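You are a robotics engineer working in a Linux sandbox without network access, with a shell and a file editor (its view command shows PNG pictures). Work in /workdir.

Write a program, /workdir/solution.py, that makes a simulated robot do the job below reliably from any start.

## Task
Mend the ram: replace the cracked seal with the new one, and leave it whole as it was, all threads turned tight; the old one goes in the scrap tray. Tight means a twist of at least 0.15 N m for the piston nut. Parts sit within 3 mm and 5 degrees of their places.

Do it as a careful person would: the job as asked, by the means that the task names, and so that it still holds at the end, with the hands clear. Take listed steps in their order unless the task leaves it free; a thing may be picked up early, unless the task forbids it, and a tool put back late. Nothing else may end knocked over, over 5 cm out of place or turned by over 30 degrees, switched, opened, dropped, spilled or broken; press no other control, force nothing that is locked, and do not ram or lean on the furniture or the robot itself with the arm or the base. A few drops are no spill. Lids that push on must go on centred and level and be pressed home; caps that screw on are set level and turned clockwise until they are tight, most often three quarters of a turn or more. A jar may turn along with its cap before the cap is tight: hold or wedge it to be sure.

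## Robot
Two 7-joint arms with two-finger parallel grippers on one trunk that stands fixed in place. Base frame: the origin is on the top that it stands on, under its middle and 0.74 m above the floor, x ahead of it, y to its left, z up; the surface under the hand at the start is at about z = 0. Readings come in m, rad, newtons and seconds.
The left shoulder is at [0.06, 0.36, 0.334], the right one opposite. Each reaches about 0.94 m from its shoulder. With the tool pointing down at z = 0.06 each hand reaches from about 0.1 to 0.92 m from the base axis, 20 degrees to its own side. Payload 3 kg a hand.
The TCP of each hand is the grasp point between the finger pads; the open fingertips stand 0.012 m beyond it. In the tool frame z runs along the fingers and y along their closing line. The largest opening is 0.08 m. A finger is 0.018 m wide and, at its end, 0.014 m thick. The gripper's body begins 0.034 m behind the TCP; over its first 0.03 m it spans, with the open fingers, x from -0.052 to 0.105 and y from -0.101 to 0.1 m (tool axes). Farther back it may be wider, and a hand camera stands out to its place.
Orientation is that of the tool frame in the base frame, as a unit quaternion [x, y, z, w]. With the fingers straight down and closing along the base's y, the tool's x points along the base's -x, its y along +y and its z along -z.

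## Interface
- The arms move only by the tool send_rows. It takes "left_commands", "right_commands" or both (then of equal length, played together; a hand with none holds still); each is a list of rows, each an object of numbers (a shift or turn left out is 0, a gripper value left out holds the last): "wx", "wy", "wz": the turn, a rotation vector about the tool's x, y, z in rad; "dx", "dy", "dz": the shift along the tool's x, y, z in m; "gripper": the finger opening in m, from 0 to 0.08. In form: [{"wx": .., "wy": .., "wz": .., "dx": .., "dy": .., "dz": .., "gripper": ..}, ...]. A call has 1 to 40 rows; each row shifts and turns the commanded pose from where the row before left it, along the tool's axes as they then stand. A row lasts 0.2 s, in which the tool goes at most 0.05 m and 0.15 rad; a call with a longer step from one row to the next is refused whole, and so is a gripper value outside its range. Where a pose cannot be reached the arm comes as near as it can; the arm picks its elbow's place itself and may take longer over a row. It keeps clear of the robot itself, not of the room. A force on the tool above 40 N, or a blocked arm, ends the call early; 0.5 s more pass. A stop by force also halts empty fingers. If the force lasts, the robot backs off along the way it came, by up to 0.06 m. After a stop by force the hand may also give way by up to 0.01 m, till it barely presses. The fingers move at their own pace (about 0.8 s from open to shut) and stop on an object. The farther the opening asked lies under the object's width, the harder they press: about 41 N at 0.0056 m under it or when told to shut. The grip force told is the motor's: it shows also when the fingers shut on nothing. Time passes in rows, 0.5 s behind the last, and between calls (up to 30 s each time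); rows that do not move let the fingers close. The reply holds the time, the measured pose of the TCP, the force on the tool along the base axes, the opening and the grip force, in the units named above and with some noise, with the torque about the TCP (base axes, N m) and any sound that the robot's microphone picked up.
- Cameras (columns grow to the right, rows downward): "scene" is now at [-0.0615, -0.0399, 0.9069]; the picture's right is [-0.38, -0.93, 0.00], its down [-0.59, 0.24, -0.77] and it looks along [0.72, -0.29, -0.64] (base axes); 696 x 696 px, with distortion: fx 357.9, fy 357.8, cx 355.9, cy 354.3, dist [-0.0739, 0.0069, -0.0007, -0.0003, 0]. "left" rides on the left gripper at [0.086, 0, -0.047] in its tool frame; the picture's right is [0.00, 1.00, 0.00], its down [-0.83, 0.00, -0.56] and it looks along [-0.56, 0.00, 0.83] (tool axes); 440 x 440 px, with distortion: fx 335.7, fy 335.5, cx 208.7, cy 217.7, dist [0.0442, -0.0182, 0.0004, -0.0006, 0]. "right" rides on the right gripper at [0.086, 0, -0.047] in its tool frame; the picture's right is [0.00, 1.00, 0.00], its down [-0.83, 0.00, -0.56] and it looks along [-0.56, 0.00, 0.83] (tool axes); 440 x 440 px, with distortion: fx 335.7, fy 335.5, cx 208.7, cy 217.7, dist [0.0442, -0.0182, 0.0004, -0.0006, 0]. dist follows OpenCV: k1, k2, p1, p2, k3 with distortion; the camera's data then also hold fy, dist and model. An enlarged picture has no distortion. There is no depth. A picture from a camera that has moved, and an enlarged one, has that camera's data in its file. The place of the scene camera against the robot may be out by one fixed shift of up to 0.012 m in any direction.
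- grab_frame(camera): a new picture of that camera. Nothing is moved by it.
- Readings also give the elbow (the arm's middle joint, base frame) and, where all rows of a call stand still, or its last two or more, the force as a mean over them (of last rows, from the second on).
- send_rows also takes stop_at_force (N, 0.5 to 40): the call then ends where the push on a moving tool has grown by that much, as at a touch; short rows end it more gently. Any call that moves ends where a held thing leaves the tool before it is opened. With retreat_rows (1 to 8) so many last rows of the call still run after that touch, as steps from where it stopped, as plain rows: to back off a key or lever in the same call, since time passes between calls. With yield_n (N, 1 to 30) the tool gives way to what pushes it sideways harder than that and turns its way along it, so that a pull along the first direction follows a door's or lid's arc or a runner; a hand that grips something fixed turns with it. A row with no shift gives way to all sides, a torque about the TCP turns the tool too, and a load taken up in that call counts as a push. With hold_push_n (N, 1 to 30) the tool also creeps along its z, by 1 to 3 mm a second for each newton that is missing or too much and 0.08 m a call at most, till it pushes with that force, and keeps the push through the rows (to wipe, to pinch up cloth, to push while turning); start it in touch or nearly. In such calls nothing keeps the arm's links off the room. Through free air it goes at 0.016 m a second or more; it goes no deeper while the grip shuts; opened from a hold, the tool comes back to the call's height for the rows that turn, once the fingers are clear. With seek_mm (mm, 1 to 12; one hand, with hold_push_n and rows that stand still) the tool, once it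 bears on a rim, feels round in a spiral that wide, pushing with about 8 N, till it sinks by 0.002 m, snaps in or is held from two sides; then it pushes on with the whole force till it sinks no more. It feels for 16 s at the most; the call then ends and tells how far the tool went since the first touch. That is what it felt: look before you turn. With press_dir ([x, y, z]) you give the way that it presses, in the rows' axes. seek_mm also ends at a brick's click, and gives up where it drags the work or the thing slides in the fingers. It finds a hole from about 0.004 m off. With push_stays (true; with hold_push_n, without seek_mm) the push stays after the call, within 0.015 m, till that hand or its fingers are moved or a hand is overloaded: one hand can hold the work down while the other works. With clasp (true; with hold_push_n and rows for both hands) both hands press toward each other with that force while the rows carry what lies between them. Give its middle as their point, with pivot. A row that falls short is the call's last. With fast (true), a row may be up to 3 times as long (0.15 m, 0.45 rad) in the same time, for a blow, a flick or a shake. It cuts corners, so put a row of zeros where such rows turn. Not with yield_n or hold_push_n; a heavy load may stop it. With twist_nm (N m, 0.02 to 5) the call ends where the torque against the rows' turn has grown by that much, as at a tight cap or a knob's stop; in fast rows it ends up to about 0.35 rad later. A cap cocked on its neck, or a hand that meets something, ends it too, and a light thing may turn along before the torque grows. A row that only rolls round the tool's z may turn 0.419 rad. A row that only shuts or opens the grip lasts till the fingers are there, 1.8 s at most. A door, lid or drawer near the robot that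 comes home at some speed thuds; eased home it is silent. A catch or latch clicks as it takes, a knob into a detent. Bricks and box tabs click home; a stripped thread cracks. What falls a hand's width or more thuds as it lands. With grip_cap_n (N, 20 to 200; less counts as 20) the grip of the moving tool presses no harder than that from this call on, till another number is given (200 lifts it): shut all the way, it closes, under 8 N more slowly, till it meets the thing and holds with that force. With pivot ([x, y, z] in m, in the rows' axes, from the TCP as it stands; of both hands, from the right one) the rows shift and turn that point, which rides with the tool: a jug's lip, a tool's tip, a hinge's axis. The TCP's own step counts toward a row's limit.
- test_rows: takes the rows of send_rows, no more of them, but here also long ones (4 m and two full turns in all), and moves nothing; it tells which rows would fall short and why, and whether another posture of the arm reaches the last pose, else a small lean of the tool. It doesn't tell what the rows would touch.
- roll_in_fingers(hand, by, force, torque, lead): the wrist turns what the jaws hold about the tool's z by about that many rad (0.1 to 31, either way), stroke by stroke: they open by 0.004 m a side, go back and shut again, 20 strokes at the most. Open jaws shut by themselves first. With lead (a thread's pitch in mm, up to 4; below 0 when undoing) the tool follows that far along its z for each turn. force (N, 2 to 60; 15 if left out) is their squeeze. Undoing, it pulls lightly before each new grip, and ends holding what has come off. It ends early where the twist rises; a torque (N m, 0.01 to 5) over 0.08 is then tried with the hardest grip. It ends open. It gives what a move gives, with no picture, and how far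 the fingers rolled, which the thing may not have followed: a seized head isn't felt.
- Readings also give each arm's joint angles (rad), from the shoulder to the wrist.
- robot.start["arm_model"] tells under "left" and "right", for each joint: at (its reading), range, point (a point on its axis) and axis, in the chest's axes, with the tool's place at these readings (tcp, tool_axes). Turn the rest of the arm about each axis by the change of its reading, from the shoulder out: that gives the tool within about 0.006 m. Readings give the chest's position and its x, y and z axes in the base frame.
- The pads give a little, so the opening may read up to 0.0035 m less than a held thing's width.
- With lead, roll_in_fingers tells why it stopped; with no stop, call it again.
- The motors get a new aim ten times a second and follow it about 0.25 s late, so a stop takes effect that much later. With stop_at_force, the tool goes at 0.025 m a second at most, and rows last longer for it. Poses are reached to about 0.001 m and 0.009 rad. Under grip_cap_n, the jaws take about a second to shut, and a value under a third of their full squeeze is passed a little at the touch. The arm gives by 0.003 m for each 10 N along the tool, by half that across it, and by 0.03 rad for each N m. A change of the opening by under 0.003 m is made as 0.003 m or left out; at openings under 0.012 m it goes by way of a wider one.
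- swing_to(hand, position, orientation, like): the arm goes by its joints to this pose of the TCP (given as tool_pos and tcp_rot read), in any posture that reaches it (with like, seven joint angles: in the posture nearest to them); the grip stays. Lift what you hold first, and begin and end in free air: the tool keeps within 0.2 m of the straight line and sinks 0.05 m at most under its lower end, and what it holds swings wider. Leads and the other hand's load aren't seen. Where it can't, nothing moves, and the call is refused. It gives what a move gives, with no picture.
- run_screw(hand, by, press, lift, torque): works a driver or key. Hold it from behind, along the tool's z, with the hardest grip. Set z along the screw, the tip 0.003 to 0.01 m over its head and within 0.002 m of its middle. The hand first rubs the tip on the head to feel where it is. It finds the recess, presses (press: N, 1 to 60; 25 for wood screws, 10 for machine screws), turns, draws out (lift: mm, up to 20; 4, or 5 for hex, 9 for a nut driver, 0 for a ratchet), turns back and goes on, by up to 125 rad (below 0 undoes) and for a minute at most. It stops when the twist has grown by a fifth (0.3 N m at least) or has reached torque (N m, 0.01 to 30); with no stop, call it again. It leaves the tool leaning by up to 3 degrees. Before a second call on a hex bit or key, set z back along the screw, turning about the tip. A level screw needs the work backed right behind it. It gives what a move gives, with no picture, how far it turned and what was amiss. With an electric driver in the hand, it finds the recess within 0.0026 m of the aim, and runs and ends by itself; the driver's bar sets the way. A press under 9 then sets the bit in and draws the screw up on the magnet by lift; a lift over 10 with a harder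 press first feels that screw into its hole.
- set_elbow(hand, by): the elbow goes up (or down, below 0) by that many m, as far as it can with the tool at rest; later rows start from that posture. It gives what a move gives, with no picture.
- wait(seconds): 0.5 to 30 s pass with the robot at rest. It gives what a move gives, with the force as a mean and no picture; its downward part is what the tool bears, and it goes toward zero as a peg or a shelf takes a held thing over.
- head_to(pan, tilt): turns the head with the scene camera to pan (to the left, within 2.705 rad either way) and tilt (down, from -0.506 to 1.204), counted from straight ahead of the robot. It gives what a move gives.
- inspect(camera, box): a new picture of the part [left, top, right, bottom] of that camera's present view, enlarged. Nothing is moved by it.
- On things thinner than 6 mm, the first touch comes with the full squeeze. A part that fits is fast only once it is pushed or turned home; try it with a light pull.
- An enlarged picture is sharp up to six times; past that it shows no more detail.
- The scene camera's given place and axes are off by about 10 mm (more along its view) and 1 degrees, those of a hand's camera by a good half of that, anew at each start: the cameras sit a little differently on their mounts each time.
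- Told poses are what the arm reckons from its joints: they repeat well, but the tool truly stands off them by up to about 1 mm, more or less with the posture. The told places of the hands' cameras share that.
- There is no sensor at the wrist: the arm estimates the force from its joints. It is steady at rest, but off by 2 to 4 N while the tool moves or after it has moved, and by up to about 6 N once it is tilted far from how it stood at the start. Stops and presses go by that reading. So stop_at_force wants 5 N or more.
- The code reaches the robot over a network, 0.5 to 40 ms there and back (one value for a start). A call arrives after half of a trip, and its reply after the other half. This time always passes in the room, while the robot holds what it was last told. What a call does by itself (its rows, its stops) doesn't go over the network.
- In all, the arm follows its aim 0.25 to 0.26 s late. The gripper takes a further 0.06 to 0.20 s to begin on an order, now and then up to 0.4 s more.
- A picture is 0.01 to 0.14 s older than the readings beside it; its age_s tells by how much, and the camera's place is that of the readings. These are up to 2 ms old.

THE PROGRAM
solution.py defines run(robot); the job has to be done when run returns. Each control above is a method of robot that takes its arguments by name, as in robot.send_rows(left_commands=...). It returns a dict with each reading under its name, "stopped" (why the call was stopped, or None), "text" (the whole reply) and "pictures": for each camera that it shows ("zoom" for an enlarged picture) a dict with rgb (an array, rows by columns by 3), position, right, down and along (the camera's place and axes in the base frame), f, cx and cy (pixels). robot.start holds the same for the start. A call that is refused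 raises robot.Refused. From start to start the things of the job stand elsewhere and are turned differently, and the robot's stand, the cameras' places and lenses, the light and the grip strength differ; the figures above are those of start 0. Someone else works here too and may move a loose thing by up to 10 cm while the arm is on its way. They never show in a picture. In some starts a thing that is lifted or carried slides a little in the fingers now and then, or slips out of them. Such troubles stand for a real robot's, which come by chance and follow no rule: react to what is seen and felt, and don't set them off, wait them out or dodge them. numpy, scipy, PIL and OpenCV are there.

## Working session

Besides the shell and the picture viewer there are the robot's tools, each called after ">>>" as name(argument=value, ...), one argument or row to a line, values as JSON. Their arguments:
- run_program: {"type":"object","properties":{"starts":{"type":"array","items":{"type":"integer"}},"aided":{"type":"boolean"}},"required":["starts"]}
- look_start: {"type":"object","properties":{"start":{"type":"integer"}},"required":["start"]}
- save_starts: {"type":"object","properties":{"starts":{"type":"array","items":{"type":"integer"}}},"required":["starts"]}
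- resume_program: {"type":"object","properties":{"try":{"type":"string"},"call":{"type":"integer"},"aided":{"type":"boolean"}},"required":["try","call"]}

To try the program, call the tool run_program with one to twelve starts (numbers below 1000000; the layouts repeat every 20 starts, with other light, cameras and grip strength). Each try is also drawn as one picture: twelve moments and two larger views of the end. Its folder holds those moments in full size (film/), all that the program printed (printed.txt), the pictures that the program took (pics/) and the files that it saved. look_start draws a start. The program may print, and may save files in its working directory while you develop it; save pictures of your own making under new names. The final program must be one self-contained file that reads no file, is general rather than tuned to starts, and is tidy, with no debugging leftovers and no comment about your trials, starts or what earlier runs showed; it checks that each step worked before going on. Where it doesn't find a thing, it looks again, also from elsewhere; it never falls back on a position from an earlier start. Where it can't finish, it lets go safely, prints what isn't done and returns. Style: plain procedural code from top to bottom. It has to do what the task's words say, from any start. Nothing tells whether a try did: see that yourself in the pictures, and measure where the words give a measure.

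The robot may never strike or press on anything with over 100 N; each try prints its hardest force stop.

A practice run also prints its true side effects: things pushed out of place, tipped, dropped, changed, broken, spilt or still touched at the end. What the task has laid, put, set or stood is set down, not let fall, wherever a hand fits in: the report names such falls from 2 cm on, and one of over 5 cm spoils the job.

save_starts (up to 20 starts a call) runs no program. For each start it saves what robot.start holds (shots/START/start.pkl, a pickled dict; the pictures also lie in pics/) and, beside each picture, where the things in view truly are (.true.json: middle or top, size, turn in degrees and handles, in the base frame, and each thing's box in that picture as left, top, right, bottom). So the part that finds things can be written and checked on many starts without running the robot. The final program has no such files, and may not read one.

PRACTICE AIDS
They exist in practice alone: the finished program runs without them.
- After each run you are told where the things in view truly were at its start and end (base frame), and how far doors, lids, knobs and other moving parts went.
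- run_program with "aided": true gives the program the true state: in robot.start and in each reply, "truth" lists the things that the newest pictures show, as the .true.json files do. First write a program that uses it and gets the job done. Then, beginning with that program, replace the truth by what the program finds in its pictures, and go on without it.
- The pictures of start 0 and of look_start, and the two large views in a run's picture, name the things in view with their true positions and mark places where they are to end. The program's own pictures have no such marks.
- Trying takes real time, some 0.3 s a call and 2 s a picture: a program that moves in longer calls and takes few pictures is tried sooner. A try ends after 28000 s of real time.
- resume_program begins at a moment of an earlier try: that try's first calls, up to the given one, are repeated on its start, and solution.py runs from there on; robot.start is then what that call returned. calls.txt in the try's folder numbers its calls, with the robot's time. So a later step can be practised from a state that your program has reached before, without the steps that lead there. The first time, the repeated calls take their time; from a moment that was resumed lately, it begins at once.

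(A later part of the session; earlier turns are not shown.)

```bash
cd /workdir && cat dev/src/40_see.py dev/hooks.py dev/lg.sh dev/ev.sh
```

```text
# ---------------------------------------------------------------- pictures

def picture(camera, box=None):
    """A new picture as log colours, with its camera and what of the hand is in the way."""
    reply = call('grab_frame', camera=camera) if box is None else call('inspect', camera=camera, box=box)
    return view_of(camera, next(iter(reply['pictures'].values())))


def view_of(camera, shot):
    colours = np.log(cv2.GaussianBlur(np.asarray(shot['rgb'], np.float32), (0, 0), 0.8) + 12)
    screens = [] if camera == 'scene' else finger_boxes(pose_of(camera), opening_of(camera) - 0.003)
    return dict(camera=camera, colours=colours, focal=np.array([shot['f'], shot.get('fy', shot['f'])]),
                centre=np.array([shot['cx'], shot['cy']]), lens=np.array(shot.get('dist', [0.0] * 5)),
                place=np.array(shot['position']), screens=screens, fields={},
                axes=turned(turn_of(np.column_stack([shot['right'], shot['down'], shot['along']]))))


def eye_of(view):
    """The camera's pose, corrected for how it sits on its mount."""
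    mount = MOUNT[view['camera']]
    return view['place'] + view['axes'] @ mount[:3], view['axes'] @ turned(mount[3:])


def project(view, points):
    place, axes = eye_of(view)
    local = (points - place) @ axes
    depth = np.maximum(local[..., 2], 0.01)
    x, y = np.clip(local[..., 0] / depth, -1.6, 1.6), np.clip(local[..., 1] / depth, -1.6, 1.6)
    k1, k2, p1, p2, _ = view['lens']
    square = x * x + y * y
    swell = 1 + square * (k1 + k2 * square)
    return np.stack([x * swell + 2 * p1 * x * y + p2 * (square + 2 * x * x),
                     y * swell + 2 * p2 * x * y + p1 * (square + 2 * y * y)], -1) * view['focal'] + view['centre']


def in_frame(view, pixels):
    return ((pixels > 3) & (pixels < len(view['colours']) - 4)).all(-1)


def sample(image, pixels):
    """Values of an image at pixels (two axes of them); zero outside."""
    return cv2.remap(image, np.ascontiguousarray(pixels, np.float32), None, cv2.INTER_LINEAR)


def pixels_per_metre(view, place):
    eye = eye_of(view)
    return view['focal'][0] / max((place - eye[0]) @ eye[1][:, 2], 0.05)


def close_up(place, radius, view):
    """An enlarged picture from the head of what lies round a place in a full one."""
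    size = len(view['colours'])
    half = np.clip(radius * pixels_per_metre(view, place), size / 12, size / 2)
    middle = np.clip(project(view, place), half, size - half)
    return picture('scene', [int(value) for value in (*(middle - half), *(middle + half))])


def in_sight(eye, points, solids):
    """Which points have nothing between them and a camera's place."""
    length = np.linalg.norm(eye - points, axis=-1)
    way, free = (eye - points) / length[:, None], np.ones(len(points), bool)
    for thing in solids:
        size = np.linalg.norm(thing['half'] + [thing['radius'], thing['radius'], 0])
        nearest = ((thing['middle'] - points) * way).sum(1)
        near = free & (np.linalg.norm(points + way * nearest[:, None] - thing['middle'], axis=1) < size)
        if near.any():
            steps = np.clip(nearest[near, None] + np.linspace(-size, size, 60), 0.001, length[near, None])
            free[near] = (distance(points[near, None] + steps[..., None] * way[near, None], thing) > -0.0004).all(1)
    return free


def tones(view, colours):
    """Redness, blueness and lightness of log colours, counted from those of the bench's wood."""
    red, green, blue = np.moveaxis(colours - WOOD[view['camera']], -1, 0)
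    return red - green, blue - green, green


def has_colour(view, colour):
    """A picture that is 1 where the view has a colour."""
    if colour not in view['fields']:
        red, blue, light = tones(view, cv2.GaussianBlur(view['colours'], (0, 0), 0.8))
        grey = (red < -0.1) & (red > -0.4) & (blue > 0.15) & (blue < 0.5)
        view['fields'][colour] = {
            'wood': (np.abs(red - 0.02) < 0.12) & (blue > -0.2) & (blue < 0.15) & (np.abs(light + 0.1) < 0.6),
            'blue': blue - red > 0.8, 'azure': (blue - red > 0.8) * np.where(blue + light > 0.5, 1, 0.4),
            'red': (red > 0.28) & (blue > 0.08),
            'orange': (red > 0.3) & (blue < 0.0),
            'brass': (red > -0.1) & (red < 0.3) & (blue < -0.08) | (red < -0.05) & (blue < 0.1) & (light > 0.15),
            'tan': (np.abs(red - 0.02) < 0.07) & (blue < -0.04) & (blue > -0.2) & (light > -0.6),
            'steel': grey, 'dark': (red < -0.1) & (blue > 0.15) & (light < -0.25), 'white': grey & (light > -0.15)}[colour].astype(np.float32)
    return view['fields'][colour]


def learn_wood(view, middle):
    spots = grid_round(middle, 0.3, 0.01)
    pixels = project(view, spots)
    colours = sample(view['colours'], pixels[None])[0][in_frame(view, pixels)]
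    warmth = colours[:, 0] - colours[:, 2]
    low, high = np.percentile(warmth, (50, 90))
    WOOD[view['camera']] = np.median(colours[(warmth >= low) & (warmth <= high)], 0)


def grid_round(middle, radius, step):
    ticks = np.arange(-round(radius / step), round(radius / step) + 1) * step
    spots = np.stack(np.broadcast_arrays(ticks[:, None], ticks[None], 0.0), -1).reshape(-1, 3)
    return middle + spots[np.linalg.norm(spots, axis=1) <= radius + 1e-9]


# ---------------------------------------------------------------- outlines, and laying them on pictures

def rim(radius, height, count, middle=(0, 0)):
    """An outline is an array of points, each with the edge's direction."""
    angles = circle_of(count)
    return np.stack([radius * heading(angles) + (*middle, height), heading(angles + np.pi / 2)], 1)


def polygon(corners, count):
    corners = np.array(corners, float)
    sides = np.roll(corners, -1, 0) - corners
    points = corners[:, None] + sides[:, None] * np.linspace(0.12, 0.88, count)[:, None]
    return np.stack([points, np.broadcast_to(unit(sides)[:, None], points.shape)], 2).reshape(-1, 2, 3)


def oblong(x, y, height, count, middle=(0, 0)):
    return polygon(np.array([(x, y, 0), (-x, y, 0), (-x, -y, 0), (x, -y, 0)]) + (*middle, height), count)


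def hexagon(height, count):
    return polygon(NUT_FLATS / np.sqrt(3) * heading(circle_of(6) + np.pi / 6) + UP * height, count)


def placed(outline, pose):
    return outline @ pose[1].T + [pose[0], (0, 0, 0)]


def outline_in(view, outline, pose):
    """An outline may be a function of where the camera stands, in the thing's own axes."""
    return outline((view['place'] - pose[0]) @ pose[1]) if callable(outline) else outline


def edge_field(view, blur):
    """How clearly, and which way, edges run at each pixel (as a doubled angle)."""
    if blur not in view['fields']:
        down, across = np.gradient(view['colours'], axis=(0, 1))
        xx, yy, xy = (across * across).sum(2), (down * down).sum(2), (across * down).sum(2)
        field = np.dstack([yy - xx, -2 * xy]) / (xx + yy + EDGE ** 2)[..., None]
        view['fields'][blur] = cv2.GaussianBlur(field, (0, 0), blur)
    return view['fields'][blur]


def edge_scores(view, outline, places, axes, slack):
    """For one turn and many places: how well an outline lies on edges, give or take some slack."""
    field = edge_field(view, round(max(0.6, 0.5 * slack * pixels_per_metre(view, places.mean(0))), 1))
    points, along = np.moveaxis(outline_in(view, outline, (places.mean(0), axes)) @ axes.T, 1, 0)
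    scores = []
    for first in range(0, len(places), 4000):
        spots = places[first:first + 4000, None] + points
        pixels = project(view, spots)
        x, y = np.moveaxis(unit(project(view, spots + 1e-3 * along) - pixels), -1, 0)
        found = sample(field, pixels)
        scores.append((found[..., 0] * (x * x - y * y) + found[..., 1] * 2 * x * y).mean(1))
    return np.concatenate(scores)


def colour_shares(view, colour, points, places):
    """For many places: the share of some points round each that show a colour; a few may be out of the frame."""
    shares = [[]]
    for first in range(0, len(places), 4000):
        pixels = project(view, places[first:first + 4000, None] + points)
        inside = in_frame(view, pixels)
        shares.append((sample(has_colour(view, colour), pixels) * inside).mean(1) / np.maximum(inside.mean(1), 0.65))
    return np.concatenate(shares)


def on_near_face(view, points, place, axes):
    """Points of a thing's top, turned with it; of its underside where that faces the camera."""
    return points * (1, 1, np.copysign(1, (view['place'] - place) @ axes[:, 2])) @ axes.T


def colour_scores(view, patches, places, axes):
    """A patch is a colour, points of a thing that show it, and the share of them that has to."""
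    return np.mean([colour_shares(view, colour, on_near_face(view, points, places[0], axes), places) for colour, points, _ in patches], 0)


def best_poses(views, outline, patches, choices, slack, count, apart):
    """The few poses, some way apart, that lay an outline and its colours best. A choice is (places, axes)."""
    ranked = []
    for places, axes in choices:
        for colour, points, share in patches:
            if len(places):
                places = places[colour_shares(views[0], colour, on_near_face(views[0], points, places[0], axes), places) > share]
        if len(places):
            scores = sum(edge_scores(view, outline, places, axes, slack) + 0.5 * colour_scores(view, patches, places, axes) for view in views)
            ranked += [(scores[k], (places[k], axes)) for k in np.argsort(-scores)[:20]]
    poses = []
    for _, pose in sorted(ranked, key=lambda entry: -entry[0]):
        if len(poses) < count and all(np.linalg.norm(pose[0] - other[0]) + 0.025 * np.linalg.norm(pose[1][:, 2] - other[1][:, 2]) > apart
                                      for other in poses):
            poses.append(pose)
    return poses


def match_edges(view, outline, reach):
    """For each point of an outline: the nearest clear edge across it, its normal and its strength."""
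    pixels = project(view, outline[:, 0])
    along = unit(project(view, outline[:, 0] + 1e-4 * outline[:, 1]) - pixels)
    normals = along[:, ::-1] * (1, -1)
    steps = np.arange(-reach - 1, reach + 1.01, 0.5)
    across = np.clip(pixels[:, None] + steps[:, None] * normals[:, None], 0, len(view['colours']) - 1)
    profile = sample(view['colours'], across)
    slope = np.linalg.norm(profile[:, 2:] - profile[:, :-2], axis=2)
    sideways = np.linalg.norm(sample(view['colours'], across + along[:, None] / 2) - sample(view['colours'], across - along[:, None] / 2), axis=2)
    peak = (slope[:, 1:-1] >= np.maximum(slope[:, :-2], slope[:, 2:])) & (slope[:, 1:-1] > 1.7 * sideways[:, 2:-2])
    index = np.argmax(peak * np.sqrt(np.minimum(slope[:, 1:-1], 6 * EDGE)) * np.exp(-(steps[2:-2] / reach) ** 2), 1)
    each = np.arange(len(index))
    before, strength, after = (slope[each, index + k] for k in range(3))
    offset = steps[index + 2] + np.clip(0.25 * (before - after) / np.minimum(before - 2 * strength + after, -1e-6), -0.5, 0.5)
    return pixels + offset[:, None] * normals, normals, strength * peak[each, index]


def fit(views, outline, body, pose, spread, slack, solids=(), frame=LEVEL):
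    """Lays an outline on the edges of some views, and tells the pose, the share of the outline in
    sight that found an edge, and the share in sight.

    body(pose) gives the solids of the thing itself; spread is how far the pose may be off (shift
    and turn, in the axes of frame); slack is how far away edges are sought at first. Of several
    views each may see the thing a little aside.
    """
    spread = np.r_[spread, np.full(3 * len(views), 0.0007 * (len(views) > 1))]
    free, change = np.flatnonzero(spread), np.zeros(len(spread))
    outlines = [outline_in(view, outline, pose) for view in views]

    def pose_with(change, k=None):
        aside = 0 if k is None else change[6 + 3 * k:9 + 3 * k]
        return pose[0] + frame @ change[:3] + aside, turned(frame @ change[3:6]) @ pose[1]

    def misses(change):
        return np.concatenate([((project(views[k], placed(outlines[k][seen], pose_with(change, k))[:, 0]) - targets) * normals).sum(1)
                               for k, seen, targets, normals, _, _ in matches])

    for share in (1, 0.7, 0.45, 0.25, 0, 0):
        matches = []
        for k, view in enumerate(views):
            edges = placed(outlines[k], pose_with(change, k))
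            seen = in_frame(view, project(view, edges[:, 0]))
            seen[seen] = in_sight(eye_of(view)[0], edges[seen, 0], [*body(pose_with(change, k)), *solids, *view['screens']])
            if seen.any():
                reach = max(2.0, round(max(share * slack, 0.0007) * pixels_per_metre(view, pose[0])))
                matches.append((k, seen, *match_edges(view, edges[seen], reach), np.full(seen.sum(), reach)))
        if not matches:
            return pose, 0.0, 0.0
        strength, reach = (np.concatenate([match[k] for match in matches]) for k in (4, 5))
        for _ in range(3):
            miss = misses(change)
            effect = np.column_stack([(misses(change + 1e-5 * np.eye(len(change))[k]) - miss) / 1e-5 for k in free])
            weight = np.minimum(strength / (2 * EDGE), 1) ** 2 / (1 + (3.5 * miss / reach) ** 2) / reach ** 2
            change[free] -= np.linalg.solve(effect.T @ (effect * weight[:, None]) + np.diag(spread[free] ** -2),
                                            effect.T @ (weight * miss) + change[free] / spread[free] ** 2)
    found = (np.abs(misses(change)) < 0.5 * reach) & (strength > 0.8 * EDGE)
    return pose_with(change), found.mean(), len(found) / sum(map(len, outlines))


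def best_of(results):
    return max(results, key=lambda result: result[0])


def match(views, looks, body, choices, slack, spread, solids, frame=LEVEL):
    """Finds a thing among some choices of pose; tells how well it matches (from 0 to 1) and its pose."""
    outline, patches = looks[:2]
    results = [(0.0, None)]
    for start in best_poses(views, outline, patches, choices, slack, 2 + 2 * len(views), 1.5 * slack):
        pose, found, seen = fit(views, outline, body, start, spread, 1.3 * slack, solids, frame)
        results.append((min(1, 3 * seen) * (found + colour_scores(views[0], patches, pose[0][None], pose[1])[0]) / 2, pose))
    return best_of(results)


# ======== development hooks
import pickle, builtins, time, traceback
np.set_printoptions(precision=4, suppress=True, linewidth=200)
DEV = dict(n=0, truth={}, t0=time.time())
def log(*a):
    with open('log.txt', 'a') as f: builtins.print(f"[{STATE.get('readings',{}).get('time',0):6.1f}]", *a, file=f)
def note(*a): log(*a)
_call = call
class TimeUp(Exception): pass
def call(control, **arguments):
    if time.time() - DEV['t0'] > DEV.get('limit', 3600): raise TimeUp()
    try: r = _call(control, **arguments)
    except STATE['robot'].Refused as e:
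        log('REFUSED', control, str(e)[:200]); raise
    DEV['calls'] = DEV.get('calls', 0) + 1
    for t in r.get('truth', []):
        if t['name'] in ('guide ring', 'backing ring') and 0.065 < t['centre'][2] < 0.083 and 'ram' in FIXED and np.linalg.norm(np.array(t['centre'][:2]) - FIXED['ram'][0][:2]) < 0.02: continue
        DEV['truth'][t['name']] = t
    DEV['last truth'] = r.get('truth', [])
    extra = ' | '.join(l for l in r['text'].split('\n') if l.startswith(('stopped', 'heard', 'fingers', 'strokes')) or 'short' in l)
    if control == 'roll_in_fingers':
        h = arguments['hand']; extra += f" p{pose_of(h)[0]} q7 {joints_of(h)[6]:.2f} op{opening_of(h)} " + true_of(NUT)
    if extra: log(f"   #{DEV['calls']} {control}: {extra[:330]}")
    return r
_view_of = view_of
def view_of(camera, shot):
    import sys
    DEV['n'] += 1; v = _view_of(camera, shot); f = sys._getframe(2); tag = f.f_code.co_name
    if tag in ('look_round', 'close_up'): tag = f.f_back.f_code.co_name
    tag = tag.strip('<>')
    v['n'] = DEV['n']
    pickle.dump(dict(pic=shot, cam=camera, r={k: x for k, x in STATE['readings'].items() if k != 'pictures'}, truth=DEV.get('last truth', []),
                     FIXED=FIXED, LYING=LYING, MOUNT=MOUNT, WOOD=WOOD, ARMS=ARMS, STATE={k: x for k, x in STATE.items() if k not in ('robot', 'readings', 'first view', 'random')}),
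                open(f"s{DEV['n']:03d}_{tag}.pkl", 'wb'))
    return v
def brief(x):
    if isinstance(x, (bool, np.bool_, str, int, type(None))): return str(x)
    if isinstance(x, (float, np.floating)): return f'{x:.4f}'
    if isinstance(x, np.ndarray): return str(x) if x.shape == (3,) else (f'tilt{np.degrees(tilt_of(x)):.0f}' if x.shape == (3, 3) else '')
    if isinstance(x, dict): return (f"<{x['hand']} c{x['cost']:.1f} az{np.degrees(bearing(x['pose'][1][:,0])):.0f} l{np.degrees(np.arccos(np.clip(-x['pose'][1][2,2],-1,1))):.0f} {x['pose'][0]}>" if 'away' in x else f"#{x['n']}" if 'n' in x else '')
    if isinstance(x, (list, tuple)): return '(' + ' '.join(brief(y) for y in x[:2]) + (f' ..{len(x)})' if len(x) > 2 else ')')
    return ''
def true_of(name):
    t = DEV['truth'].get(name)
    return f"TRUE {t['centre']} y{t['yaw']} t{t.get('tilt')}" if t and 'centre' in t else ''
DEV['depth'] = 0
def traced(name, enter=False):
    f = globals()[name]
    def g(*a, **k):
        if enter: log(' ' * DEV['depth'] + name, *[brief(x) for x in a], f"@{DEV.get('calls', 0)}")
        t = time.time(); DEV['depth'] += 1
        try: r = f(*a, **k)
        finally: DEV['depth'] -= 1
        part = [x for x in a if isinstance(x, str) and x in PARTS]; hand = [x for x in a if isinstance(x, str) and x in OTHER]
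        if hand and not part and ARMS[hand[0]]['holds']: part = [ARMS[hand[0]]['holds'][0]]
        rd = STATE['readings']
        log(' ' * DEV['depth'] + name, *([] if enter else [brief(x) for x in a[:3]]), '->', brief(r), true_of(part[0]) if part else '',
            f"p{pose_of(hand[0])[0]} op{opening_of(hand[0])} F{rd[hand[0] + '_contact_force']}" if hand else '', f'{time.time()-t:.0f}s' if time.time() - t > 3 else '')
        return r
    globals()[name] = g
for _n in ('swing', 'find_flat', 'find_lying', 'find_held', 'find_nut', 'close_on', 'bear_down', 'press_on', 'tighten', 'grip_nut', 'first_reached', 'set_down', 'spot', 'calibrate', 'tray_grip', 'thread_on', 'line_up', 'screw_tight', 'look_closely', 'find_askew', 'feel_for_nut'): traced(_n)
for _n in ('survey', 'strip', 'mount', 'scrap_old_seal', 'search', 'recover', 'shift', 'pick', 'park', 'put_on', 'pull_off', 'over_tray', 'drag'): traced(_n, True)
_travel = travel
def travel(hand, goal, joints):
    r = _travel(hand, goal, joints)
    if not r: log(' ' * DEV['depth'] + 'TRAVEL FAILED', hand, goal[0], joints, 'at', pose_of(hand)[0], joints_of(hand))
    return r
_run = run
def print(*a):
    import sys
    if sys.exc_info()[0] not in (None, Unfinished): log(traceback.format_exc()); builtins.print(traceback.format_exc()[-500:])
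    log(*a); builtins.print(*a)
def run(robot):
    _run(robot)
    log('END', f'{time.time()-DEV["t0"]:.0f}s real', DEV.get('calls'), 'calls', DEV['n'], 'pictures', f'{time.process_time():.0f}s cpu', __import__('resource').getrusage(0).ru_maxrss // 1024, 'MB')
import os, re
DEV['rng'] = np.random.default_rng(); DEV['limit'] = 9000
DEV['dropped'] = {}
_run_along = run_along
def run_along(hand, poses):
    load = ARMS[hand]['holds']
    if DEV.get('drop') and load and len(poses) > 5:
        key = load[0], OLD_SEAL in LYING and in_tray()
        if DEV['dropped'].get(key, 0) < 1 and DEV['rng'].random() < DEV['drop']:
            DEV['dropped'][key] = 1
            rows = rows_through(poses); k = int(DEV['rng'].integers(1, len(rows) - 1))
            rows = rows[:k + 3]; rows[k]['gripper'] = min(0.08, opening_of(hand) + 0.012)
            send(hand, rows); send(hand, [{'gripper': 0.0}]); log('DROP', load[0], 'at', poses[k][0], true_of(load[0]))
            return False
    return _run_along(hand, poses)
#!/bin/bash
# lg.sh run from-regex [lines] [width]
awk -v p="$2" 'f||$0~p{f=1;print}' /workdir/runs/$1/log.txt | grep -v 'swing .*0.1153\|swing .*0.1154' | sed -e 's/; the commanded pose now.*//; s/the force on the tool changed by as much as was asked/force/; s/  */ /g' | head -${3:-60} | cut -c1-${4:-200}
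#!/bin/bash
# ev.sh run : the events of a run
grep -E 'DROP|left the tool|recover .*->|search .*->|search ->|recover ->|look_closely|find_askew|feel_for_nut|drag [a-z]|Not done|shift [a-z]|press_on .*-> (-0.00[2-9]|0.00[2-9]|-?0.0[1-9])|put_on -> False|TRAVEL|REFUSED|pick -> None' /workdir/runs/$1/log.txt | sed -e 's/  */ /g; s/send_rows.*left the tool.*/NATURAL/; s/ p\[.*//; s/ [0-9]*s$//; s/\(\.[0-9][0-9][0-9]\)[0-9]/\1/g; s/\[ /[/g; s/TRAVEL FAILED.*/TF/' | grep -v 'search ->\|TF$' | cut -c1-${2:-150}
```

>>> run_program(
  starts=[1,5,7,10,14,16,18,0,8,11,17,2],
  aided=true,
)

```text
start 1: the program ran to its end; ended at 1785 s after 1032 calls; force stops 0; side effects: none; picture: runs/030_start1/film.png
truly, at the start (base frame, m): guide ring middle [0.29, -0.2, 0.072], turned -90.0 degrees; new seal middle [0.349, -0.018, 0.013], turned 162.0 degrees; guide ring middle [0.29, -0.2, 0.102], turned -90.0 degrees; piston plate middle [0.29, -0.2, 0.112], turned -90.0 degrees; buffer ring middle [0.29, -0.2, 0.121], turned -90.0 degrees; thick washer middle [0.29, -0.2, 0.148], turned -90.0 degrees; piston nut middle [0.29, -0.2, 0.157], turned -90.0 degrees; cracked seal middle [0.29, -0.2, 0.087], turned -90.0 degrees; ram scrap top [0.345, -0.538, 0.004], turned -103.0 degrees; leaflet middle [0.605, -0.112, 0.133], turned -81.0 degrees; seal block middle [0.295, -0.016, 0.008], turned -76.0 degrees; scrap tray middle [0.345, -0.538, 0.016], turned -103.0 degrees
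truly, at the end (base frame, m): piston body middle [0.29, -0.2, 0.083], turned -90.0 degrees; guide ring middle [0.29, -0.199, 0.072], turned -91.0 degrees; backing ring middle [0.29, -0.199, 0.079], turned -91.0 degrees; new seal middle [0.29, -0.2, 0.087], turned 160.0 degrees; backing ring middle [0.29, -0.2, 0.095], turned 160.0 degrees; guide ring middle [0.29, -0.2, 0.102], turned 93.0 degrees; piston plate middle [0.29, -0.2, 0.111], turned -30.0 degrees; buffer ring middle [0.29, -0.2, 0.121], turned -128.0 degrees; cushion sleeve middle [0.29, -0.2, 0.135], turned -61.0 degrees; thick washer middle [0.29, -0.2, 0.148], turned -72.0 degrees; piston nut middle [0.29, -0.2, 0.157], turned -115.0 degrees; cracked seal middle [0.356, -0.539, 0.009], turned -106.0 degrees; ram scrap top [0.345, -0.538, 0.004], turned -103.0 degrees
The ram is whole again, with the new seal; the cracked one lies in the scrap tray.

start 5: the program ran to its end; ended at 1708 s after 977 calls; force stops 0; side effects: none; picture: runs/030_start5/film.png
truly, at the start (base frame, m): piston body middle [0.29, -0.2, 0.083], turned -90.0 degrees; guide ring middle [0.29, -0.2, 0.072], turned -90.0 degrees; backing ring middle [0.29, -0.2, 0.079], turned -90.0 degrees; new seal middle [0.354, -0.066, 0.005], turned -140.0 degrees; backing ring middle [0.29, -0.2, 0.095], turned -90.0 degrees; guide ring middle [0.29, -0.2, 0.102], turned -90.0 degrees; piston plate middle [0.29, -0.2, 0.112], turned -90.0 degrees; buffer ring middle [0.29, -0.2, 0.121], turned -90.0 degrees; cushion sleeve middle [0.29, -0.2, 0.135], turned -90.0 degrees; thick washer middle [0.29, -0.2, 0.148], turned -90.0 degrees; piston nut middle [0.29, -0.2, 0.157], turned -90.0 degrees; cracked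 seal middle [0.29, -0.2, 0.087], turned -90.0 degrees; ram scrap top [0.407, -0.482, 0.004], turned -66.0 degrees; leaflet middle [0.59, -0.112, 0.133], turned -85.0 degrees; scrap tray middle [0.407, -0.482, 0.016], turned -66.0 degrees
truly, at the end (base frame, m): piston body middle [0.29, -0.2, 0.083], turned -90.0 degrees; guide ring middle [0.29, -0.2, 0.072], turned -91.0 degrees; backing ring middle [0.29, -0.2, 0.079], turned -91.0 degrees; new seal middle [0.29, -0.2, 0.087], turned -170.0 degrees; backing ring middle [0.29, -0.2, 0.095], turned -94.0 degrees; guide ring middle [0.29, -0.2, 0.102], turned -124.0 degrees; piston plate middle [0.29, -0.2, 0.111], turned -59.0 degrees; buffer ring middle [0.29, -0.2, 0.121], turned -112.0 degrees; cushion sleeve middle [0.29, -0.2, 0.135], turned -21.0 degrees; thick washer middle [0.29, -0.2, 0.148], turned -92.0 degrees; piston nut middle [0.29, -0.2, 0.157], turned -171.0 degrees; cracked seal middle [0.418, -0.476, 0.009], turned 60.0 degrees; ram scrap top [0.407, -0.482, 0.004], turned -66.0 degrees
The ram is whole again, with the new seal; the cracked one lies in the scrap tray.

start 7: the program ran to its end; ended at 1720 s after 952 calls; force stops 0; side effects: none; picture: runs/030_start7/film.png
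truly, at the start (base frame, m): new seal middle [0.172, -0.012, 0.016], turned -97.0 degrees; guide ring middle [0.19, -0.15, 0.102], turned -90.0 degrees; piston plate middle [0.19, -0.15, 0.112], turned -90.0 degrees; buffer ring middle [0.19, -0.15, 0.121], turned -90.0 degrees; thick washer middle [0.19, -0.15, 0.148], turned -90.0 degrees; piston nut middle [0.19, -0.15, 0.157], turned -90.0 degrees; cracked seal middle [0.19, -0.15, 0.087], turned -90.0 degrees; ram scrap top [0.276, -0.37, 0.004], turned -123.0 degrees; scrap tray middle [0.276, -0.37, 0.016], turned -123.0 degrees; ram tube middle [0.56, -0.59, 0.049], turned 0.0 degrees; leaflet middle [0.546, -0.188, 0.133], turned -99.0 degrees
truly, at the end (base frame, m): piston body middle [0.19, -0.15, 0.083], turned -93.0 degrees; guide ring middle [0.19, -0.151, 0.072], turned -92.0 degrees; backing ring middle [0.19, -0.15, 0.079], turned -90.0 degrees; new seal middle [0.19, -0.15, 0.087], turned -140.0 degrees; backing ring middle [0.19, -0.151, 0.095], turned -105.0 degrees; guide ring middle [0.19, -0.15, 0.102], turned -122.0 degrees; piston plate middle [0.19, -0.15, 0.111], turned -30.0 degrees; buffer ring middle [0.19, -0.15, 0.121], turned -77.0 degrees; cushion sleeve middle [0.19, -0.15, 0.135], turned -61.0 degrees; thick washer middle [0.19, -0.15, 0.148], turned -47.0 degrees; piston nut middle [0.19, -0.15, 0.157], turned -53.0 degrees; cracked seal middle [0.277, -0.37, 0.009], turned 163.0 degrees; ram scrap top [0.276, -0.37, 0.004], turned -123.0 degrees
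The ram is whole again, with the new seal; the cracked one lies in the scrap tray.

start 10: the program ran to its end; ended at 3096 s after 1709 calls; force stops 0; side effects: ram nut on the floor; picture: runs/030_start10/film.png
truly, at the start (base frame, m): guide ring middle [0.29, -0.2, 0.072], turned -90.0 degrees; new seal middle [0.246, 0.005, 0.014], turned 107.0 degrees; backing ring middle [0.29, -0.2, 0.095], turned -90.0 degrees; guide ring middle [0.29, -0.2, 0.102], turned -90.0 degrees; piston plate middle [0.29, -0.2, 0.112], turned -90.0 degrees; buffer ring middle [0.29, -0.2, 0.121], turned -90.0 degrees; cushion sleeve middle [0.29, -0.2, 0.135], turned -90.0 degrees; thick washer middle [0.29, -0.2, 0.148], turned -90.0 degrees; piston nut middle [0.29, -0.2, 0.157], turned -90.0 degrees; cracked seal middle [0.29, -0.2, 0.087], turned -90.0 degrees; ram scrap top [0.393, -0.555, 0.004], turned -119.0 degrees; leaflet middle [0.508, -0.026, 0.133], turned -94.0 degrees; scrap tray middle [0.393, -0.555, 0.016], turned -119.0 degrees; seal block middle [0.283, -0.031, 0.008], turned -103.0 degrees
truly, at the end (base frame, m): piston body middle [0.29, -0.2, 0.083], turned -88.0 degrees; guide ring middle [0.29, -0.2, 0.072], turned -88.0 degrees; new seal middle [0.29, -0.2, 0.087], turned 129.0 degrees; backing ring middle [0.29, -0.199, 0.095], turned -99.0 degrees; guide ring middle [0.29, -0.2, 0.102], turned 144.0 degrees; piston plate middle [0.29, -0.2, 0.112], turned -90.0 degrees; buffer ring middle [0.29, -0.2, 0.121], turned 157.0 degrees; cushion sleeve middle [0.29, -0.2, 0.136], turned -129.0 degrees; thick washer middle [0.29, -0.2, 0.148], turned -120.0 degrees; cracked seal middle [0.402, -0.564, 0.009], turned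 168.0 degrees; ram scrap top [0.393, -0.555, 0.004], turned -119.0 degrees
Not done: the piston nut is not to be found. Not on the rod: piston nut. The cracked seal is in the scrap tray.

start 14: the program ran to its end; ended at 1799 s after 1052 calls; force stops 0; side effects: none; picture: runs/030_start14/film.png
truly, at the start (base frame, m): new seal middle [0.077, -0.1, 0.014], turned -2.0 degrees; guide ring middle [0.276, -0.148, 0.102], turned -45.0 degrees; piston plate middle [0.276, -0.148, 0.112], turned -45.0 degrees; buffer ring middle [0.276, -0.148, 0.121], turned -45.0 degrees; cushion sleeve middle [0.276, -0.148, 0.135], turned -45.0 degrees; thick washer middle [0.276, -0.148, 0.148], turned -45.0 degrees; piston nut middle [0.276, -0.148, 0.157], turned -45.0 degrees; cracked seal middle [0.276, -0.148, 0.087], turned -45.0 degrees; ram scrap top [0.499, -0.397, 0.004], turned -52.0 degrees; leaflet middle [0.385, 0.148, 0.133], turned -37.0 degrees; scrap tray middle [0.499, -0.397, 0.016], turned -52.0 degrees
truly, at the end (base frame, m): piston body middle [0.276, -0.149, 0.083], turned -45.0 degrees; guide ring middle [0.276, -0.149, 0.072], turned -46.0 degrees; backing ring middle [0.276, -0.149, 0.079], turned -46.0 degrees; new seal middle [0.276, -0.149, 0.087], turned 32.0 degrees; backing ring middle [0.275, -0.149, 0.095], turned 55.0 degrees; guide ring middle [0.275, -0.148, 0.102], turned -71.0 degrees; piston plate middle [0.276, -0.148, 0.111], turned -75.0 degrees; buffer ring middle [0.276, -0.148, 0.121], turned -60.0 degrees; cushion sleeve middle [0.276, -0.149, 0.135], turned 164.0 degrees; thick washer middle [0.276, -0.148, 0.148], turned -31.0 degrees; piston nut middle [0.276, -0.148, 0.157], turned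 117.0 degrees; cracked seal middle [0.511, -0.391, 0.009], turned 53.0 degrees; ram scrap top [0.503, -0.399, 0.004], turned -51.0 degrees
The ram is whole again, with the new seal; the cracked one lies in the scrap tray.

start 16: the program ran to its end; ended at 1754 s after 1014 calls; force stops 0; side effects: none; picture: runs/030_start16/film.png
truly, at the start (base frame, m): piston body middle [0.276, -0.148, 0.083], turned -45.0 degrees; guide ring middle [0.276, -0.148, 0.072], turned -45.0 degrees; new seal middle [0.171, 0.009, 0.013], turned -69.0 degrees; backing ring middle [0.276, -0.148, 0.095], turned -45.0 degrees; guide ring middle [0.276, -0.148, 0.102], turned -45.0 degrees; piston plate middle [0.276, -0.148, 0.112], turned -45.0 degrees; buffer ring middle [0.276, -0.148, 0.121], turned -45.0 degrees; cushion sleeve middle [0.276, -0.148, 0.135], turned -45.0 degrees; thick washer middle [0.276, -0.148, 0.148], turned -45.0 degrees; piston nut middle [0.276, -0.148, 0.157], turned -45.0 degrees; cracked seal middle [0.276, -0.148, 0.087], turned -45.0 degrees; ram scrap top [0.357, -0.368, 0.004], turned -48.0 degrees; leaflet middle [0.4, 0.089, 0.133], turned -32.0 degrees; scrap tray middle [0.357, -0.368, 0.016], turned -48.0 degrees
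truly, at the end (base frame, m): piston body middle [0.276, -0.149, 0.083], turned -46.0 degrees; guide ring middle [0.276, -0.149, 0.072], turned -46.0 degrees; backing ring middle [0.276, -0.149, 0.079], turned -46.0 degrees; new seal middle [0.276, -0.149, 0.087], turned -52.0 degrees; backing ring middle [0.276, -0.148, 0.095], turned 161.0 degrees; guide ring middle [0.276, -0.149, 0.102], turned -101.0 degrees; piston plate middle [0.276, -0.148, 0.111], turned 134.0 degrees; buffer ring middle [0.276, -0.149, 0.121], turned -8.0 degrees; cushion sleeve middle [0.275, -0.148, 0.135], turned -176.0 degrees; thick washer middle [0.276, -0.149, 0.148], turned -124.0 degrees; piston nut middle [0.276, -0.148, 0.157], turned -69.0 degrees; cracked seal middle [0.353, -0.373, 0.009], turned 90.0 degrees; ram scrap top [0.352, -0.373, 0.004], turned -45.0 degrees
The ram is whole again, with the new seal; the cracked one lies in the scrap tray.

start 18: the program ran to its end; ended at 1592 s after 896 calls; force stops 0; side effects: none; picture: runs/030_start18/film.png
truly, at the start (base frame, m): guide ring middle [0.29, 0.1, 0.072], turned -90.0 degrees; new seal middle [0.397, 0.284, 0.012], turned 90.0 degrees; backing ring middle [0.29, 0.1, 0.095], turned -90.0 degrees; guide ring middle [0.29, 0.1, 0.102], turned -90.0 degrees; piston plate middle [0.29, 0.1, 0.112], turned -90.0 degrees; buffer ring middle [0.29, 0.1, 0.121], turned -90.0 degrees; cushion sleeve middle [0.29, 0.1, 0.135], turned -90.0 degrees; thick washer middle [0.29, 0.1, 0.148], turned -90.0 degrees; piston nut middle [0.29, 0.1, 0.157], turned -90.0 degrees; cracked seal middle [0.29, 0.1, 0.087], turned -90.0 degrees; ram scrap top [0.173, -0.146, 0.004], turned -70.0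 degrees; leaflet middle [0.606, 0.061, 0.133], turned -89.0 degrees
truly, at the end (base frame, m): guide ring middle [0.29, 0.1, 0.072], turned -90.0 degrees; new seal middle [0.29, 0.101, 0.087], turned 5.0 degrees; backing ring middle [0.29, 0.1, 0.095], turned -85.0 degrees; guide ring middle [0.29, 0.101, 0.102], turned 90.0 degrees; piston plate middle [0.29, 0.1, 0.111], turned -76.0 degrees; buffer ring middle [0.29, 0.1, 0.121], turned 52.0 degrees; cushion sleeve middle [0.29, 0.1, 0.135], turned -77.0 degrees; thick washer middle [0.29, 0.1, 0.148], turned -62.0 degrees; piston nut middle [0.29, 0.1, 0.157], turned -49.0 degrees; cracked seal middle [0.183, -0.141, 0.009], turned -143.0 degrees; ram scrap top [0.173, -0.146, 0.004], turned -70.0 degrees; piston middle [0.21, -0.94, 0.036], turned -90.0 degrees; piston middle [0.21, -0.98, 0.036], turned -90.0 degrees; piston middle [0.25, -0.96, 0.036], turned -90.0 degrees; piston middle [0.21, -1.02, 0.036], turned -90.0 degrees; piston middle [0.25, -1.0, 0.036], turned -90.0 degrees
The ram is whole again, with the new seal; the cracked one lies in the scrap tray.

start 0: the program ran to its end; ended at 1358 s after 735 calls; force stops 0; side effects: none; picture: runs/030_start0/film.png
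truly, at the start (base frame, m): piston body middle [0.55, -0.06, 0.083], turned 0.0 degrees; guide ring middle [0.55, -0.06, 0.072], turned 0.0 degrees; backing ring middle [0.55, -0.06, 0.079], turned 0.0 degrees; new seal middle [0.52, -0.183, 0.005], turned -76.0 degrees; backing ring middle [0.55, -0.06, 0.095], turned 0.0 degrees; guide ring middle [0.55, -0.06, 0.102], turned 0.0 degrees; piston plate middle [0.55, -0.06, 0.112], turned 0.0 degrees; buffer ring middle [0.55, -0.06, 0.121], turned 0.0 degrees; cushion sleeve middle [0.55, -0.06, 0.135], turned 0.0 degrees; thick washer middle [0.55, -0.06, 0.148], turned 0.0 degrees; piston nut middle [0.55, -0.06, 0.157], turned 0.0 degrees; cracked seal middle [0.55, -0.06, 0.087], turned 0.0 degrees; ram scrap top [0.828, -0.108, 0.004], turned 26.0 degrees; leaflet middle [0.569, 0.271, 0.133], turned 18.0 degrees
truly, at the end (base frame, m): piston body middle [0.55, -0.06, 0.083], turned -1.0 degrees; guide ring middle [0.55, -0.06, 0.072], turned -1.0 degrees; backing ring middle [0.549, -0.06, 0.079], turned -1.0 degrees; new seal middle [0.55, -0.061, 0.087], turned -46.0 degrees; backing ring middle [0.55, -0.06, 0.095], turned -155.0 degrees; guide ring middle [0.549, -0.06, 0.102], turned 14.0 degrees; piston plate middle [0.55, -0.06, 0.111], turned 13.0 degrees; buffer ring middle [0.55, -0.06, 0.121], turned -107.0 degrees; cushion sleeve middle [0.55, -0.06, 0.135], turned 14.0 degrees; thick washer middle [0.55, -0.06, 0.148], turned -2.0 degrees; piston nut middle [0.55, -0.06, 0.157], turned -23.0 degrees; cracked seal middle [0.829, -0.109, 0.009], turned -32.0 degrees; ram scrap top [0.828, -0.108, 0.004], turned 26.0 degrees
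The ram is whole again, with the new seal; the cracked one lies in the scrap tray.

start 8: the program ran to its end; ended at 1594 s after 933 calls; force stops 0; side effects: none; picture: runs/030_start8/film.png
truly, at the start (base frame, m): new seal middle [0.298, -0.079, 0.005], turned 129.0 degrees; guide ring middle [0.276, -0.219, 0.102], turned -45.0 degrees; piston plate middle [0.276, -0.219, 0.112], turned -45.0 degrees; buffer ring middle [0.276, -0.219, 0.121], turned -45.0 degrees; thick washer middle [0.276, -0.219, 0.148], turned -45.0 degrees; piston nut middle [0.276, -0.219, 0.157], turned -45.0 degrees; cracked seal middle [0.276, -0.219, 0.087], turned -45.0 degrees; ram scrap top [0.56, -0.454, 0.004], turned -54.0 degrees; leaflet middle [0.48, 0.045, 0.133], turned -38.0 degrees; scrap tray middle [0.56, -0.454, 0.016], turned -54.0 degrees
truly, at the end (base frame, m): piston body middle [0.276, -0.22, 0.083], turned -47.0 degrees; guide ring middle [0.276, -0.219, 0.072], turned -47.0 degrees; backing ring middle [0.276, -0.219, 0.079], turned -47.0 degrees; new seal middle [0.276, -0.219, 0.087], turned 38.0 degrees; backing ring middle [0.276, -0.22, 0.095], turned 47.0 degrees; guide ring middle [0.276, -0.22, 0.102], turned 162.0 degrees; piston plate middle [0.276, -0.219, 0.111], turned -58.0 degrees; buffer ring middle [0.276, -0.219, 0.121], turned -45.0 degrees; cushion sleeve middle [0.276, -0.219, 0.135], turned -62.0 degrees; thick washer middle [0.276, -0.219, 0.148], turned -62.0 degrees; piston nut middle [0.276, -0.219, 0.157], turned 174.0 degrees; cracked seal middle [0.563, -0.453, 0.009], turned -57.0 degrees; ram scrap top [0.56, -0.454, 0.004], turned -54.0 degrees
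The ram is whole again, with the new seal; the cracked one lies in the scrap tray.

start 11: the program ran to its end; ended at 2214 s after 1282 calls; force stops 2, the hardest at 48 N; side effects: none; picture: runs/030_start11/film.png
truly, at the start (base frame, m): piston body middle [0.276, -0.148, 0.083], turned -45.0 degrees; guide ring middle [0.276, -0.148, 0.072], turned -45.0 degrees; backing ring middle [0.276, -0.148, 0.079], turned -45.0 degrees; new seal middle [0.131, -0.006, 0.015], turned 128.0 degrees; backing ring middle [0.276, -0.148, 0.095], turned -45.0 degrees; guide ring middle [0.276, -0.148, 0.102], turned -45.0 degrees; piston plate middle [0.276, -0.148, 0.112], turned -45.0 degrees; buffer ring middle [0.276, -0.148, 0.121], turned -45.0 degrees; cushion sleeve middle [0.276, -0.148, 0.135], turned -45.0 degrees; thick washer middle [0.276, -0.148, 0.148], turned -45.0 degrees; piston nut middle [0.276, -0.148, 0.157], turned -45.0 degrees; cracked seal middle [0.276, -0.148, 0.087], turned -45.0 degrees; ram scrap top [0.434, -0.341, 0.004], turned -15.0 degrees; leaflet middle [0.433, 0.038, 0.133], turned -26.0 degrees; scrap tray middle [0.434, -0.341, 0.016], turned -15.0 degrees
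truly, at the end (base frame, m): piston body middle [0.276, -0.148, 0.083], turned -45.0 degrees; guide ring middle [0.276, -0.148, 0.072], turned -46.0 degrees; backing ring middle [0.276, -0.148, 0.079], turned -46.0 degrees; new seal middle [0.276, -0.148, 0.087], turned 161.0 degrees; backing ring middle [0.276, -0.148, 0.095], turned 61.0 degrees; guide ring middle [0.276, -0.148, 0.102], turned 47.0 degrees; piston plate middle [0.276, -0.148, 0.111], turned 157.0 degrees; buffer ring middle [0.275, -0.148, 0.121], turned -31.0 degrees; cushion sleeve middle [0.276, -0.148, 0.135], turned -16.0 degrees; thick washer middle [0.276, -0.148, 0.148], turned -123.0 degrees; piston nut middle [0.276, -0.148, 0.157], turned 176.0 degrees; cracked seal middle [0.436, -0.342, 0.009], turned -174.0 degrees; ram scrap top [0.434, -0.341, 0.004], turned -15.0 degrees
The ram is whole again, with the new seal; the cracked one lies in the scrap tray.

start 17: the program ran to its end; ended at 1556 s after 842 calls; force stops 0; side effects: none; picture: runs/030_start17/film.png
truly, at the start (base frame, m): new seal middle [0.154, -0.076, 0.013], turned -59.0 degrees; guide ring middle [0.276, -0.219, 0.102], turned -45.0 degrees; piston plate middle [0.276, -0.219, 0.112], turned -45.0 degrees; buffer ring middle [0.276, -0.219, 0.121], turned -45.0 degrees; thick washer middle [0.276, -0.219, 0.148], turned -45.0 degrees; piston nut middle [0.276, -0.219, 0.157], turned -45.0 degrees; cracked seal middle [0.276, -0.219, 0.087], turned -45.0 degrees; ram scrap top [0.355, -0.476, 0.004], turned -12.0 degrees; leaflet middle [0.425, -0.005, 0.133], turned -29.0 degrees; scrap tray middle [0.355, -0.476, 0.016], turned -12.0 degrees
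truly, at the end (base frame, m): piston body middle [0.276, -0.219, 0.083], turned -45.0 degrees; guide ring middle [0.275, -0.218, 0.072], turned -45.0 degrees; backing ring middle [0.275, -0.219, 0.079], turned -45.0 degrees; new seal middle [0.275, -0.219, 0.087], turned -96.0 degrees; backing ring middle [0.276, -0.219, 0.095], turned 55.0 degrees; guide ring middle [0.275, -0.219, 0.102], turned -45.0 degrees; piston plate middle [0.276, -0.219, 0.111], turned -60.0 degrees; buffer ring middle [0.276, -0.219, 0.121], turned -76.0 degrees; cushion sleeve middle [0.276, -0.219, 0.135], turned -137.0 degrees; thick washer middle [0.276, -0.22, 0.148], turned -47.0 degrees; piston nut middle [0.276, -0.219, 0.157], turned -64.0 degrees; cracked seal middle [0.356, -0.477, 0.009], turned 109.0 degrees; ram scrap top [0.355, -0.476, 0.004], turned -12.0 degrees
The ram is whole again, with the new seal; the cracked one lies in the scrap tray.

start 2: the program ran to its end; ended at 1485 s after 838 calls; force stops 0; side effects: none; picture: runs/030_start2/film.png
truly, at the start (base frame, m): guide ring middle [0.29, 0.0, 0.072], turned -90.0 degrees; new seal middle [0.294, 0.126, 0.005], turned 64.0 degrees; backing ring middle [0.29, 0.0, 0.095], turned -90.0 degrees; guide ring middle [0.29, 0.0, 0.102], turned -90.0 degrees; piston plate middle [0.29, 0.0, 0.112], turned -90.0 degrees; buffer ring middle [0.29, 0.0, 0.121], turned -90.0 degrees; cushion sleeve middle [0.29, 0.0, 0.135], turned -90.0 degrees; thick washer middle [0.29, 0.0, 0.148], turned -90.0 degrees; piston nut middle [0.29, 0.0, 0.157], turned -90.0 degrees; cracked seal middle [0.29, 0.0, 0.087], turned -90.0 degrees; ram scrap top [0.282, -0.245, 0.004], turned -78.0 degrees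; leaflet middle [0.615, 0.118, 0.133], turned -88.0 degrees
truly, at the end (base frame, m): piston body middle [0.29, 0.0, 0.083], turned -89.0 degrees; guide ring middle [0.29, 0.0, 0.072], turned -89.0 degrees; backing ring middle [0.29, 0.0, 0.079], turned -89.0 degrees; new seal middle [0.289, -0.001, 0.087], turned 34.0 degrees; backing ring middle [0.289, 0.0, 0.095], turned -76.0 degrees; guide ring middle [0.29, -0.001, 0.102], turned 102.0 degrees; piston plate middle [0.29, -0.001, 0.111], turned -60.0 degrees; buffer ring middle [0.29, 0.0, 0.121], turned -136.0 degrees; cushion sleeve middle [0.29, 0.0, 0.135], turned -32.0 degrees; thick washer middle [0.29, 0.0, 0.148], turned -70.0 degrees; piston nut middle [0.29, 0.0, 0.157], turned -55.0 degrees; cracked seal middle [0.281, -0.246, 0.009], turned -49.0 degrees; ram scrap top [0.282, -0.245, 0.004], turned -78.0 degrees; piston middle [0.21, -1.04, 0.036], turned -90.0 degrees; piston middle [0.21, -1.08, 0.036], turned -90.0 degrees; piston middle [0.25, -1.06, 0.036], turned -90.0 degrees
The ram is whole again, with the new seal; the cracked one lies in the scrap tray.
```

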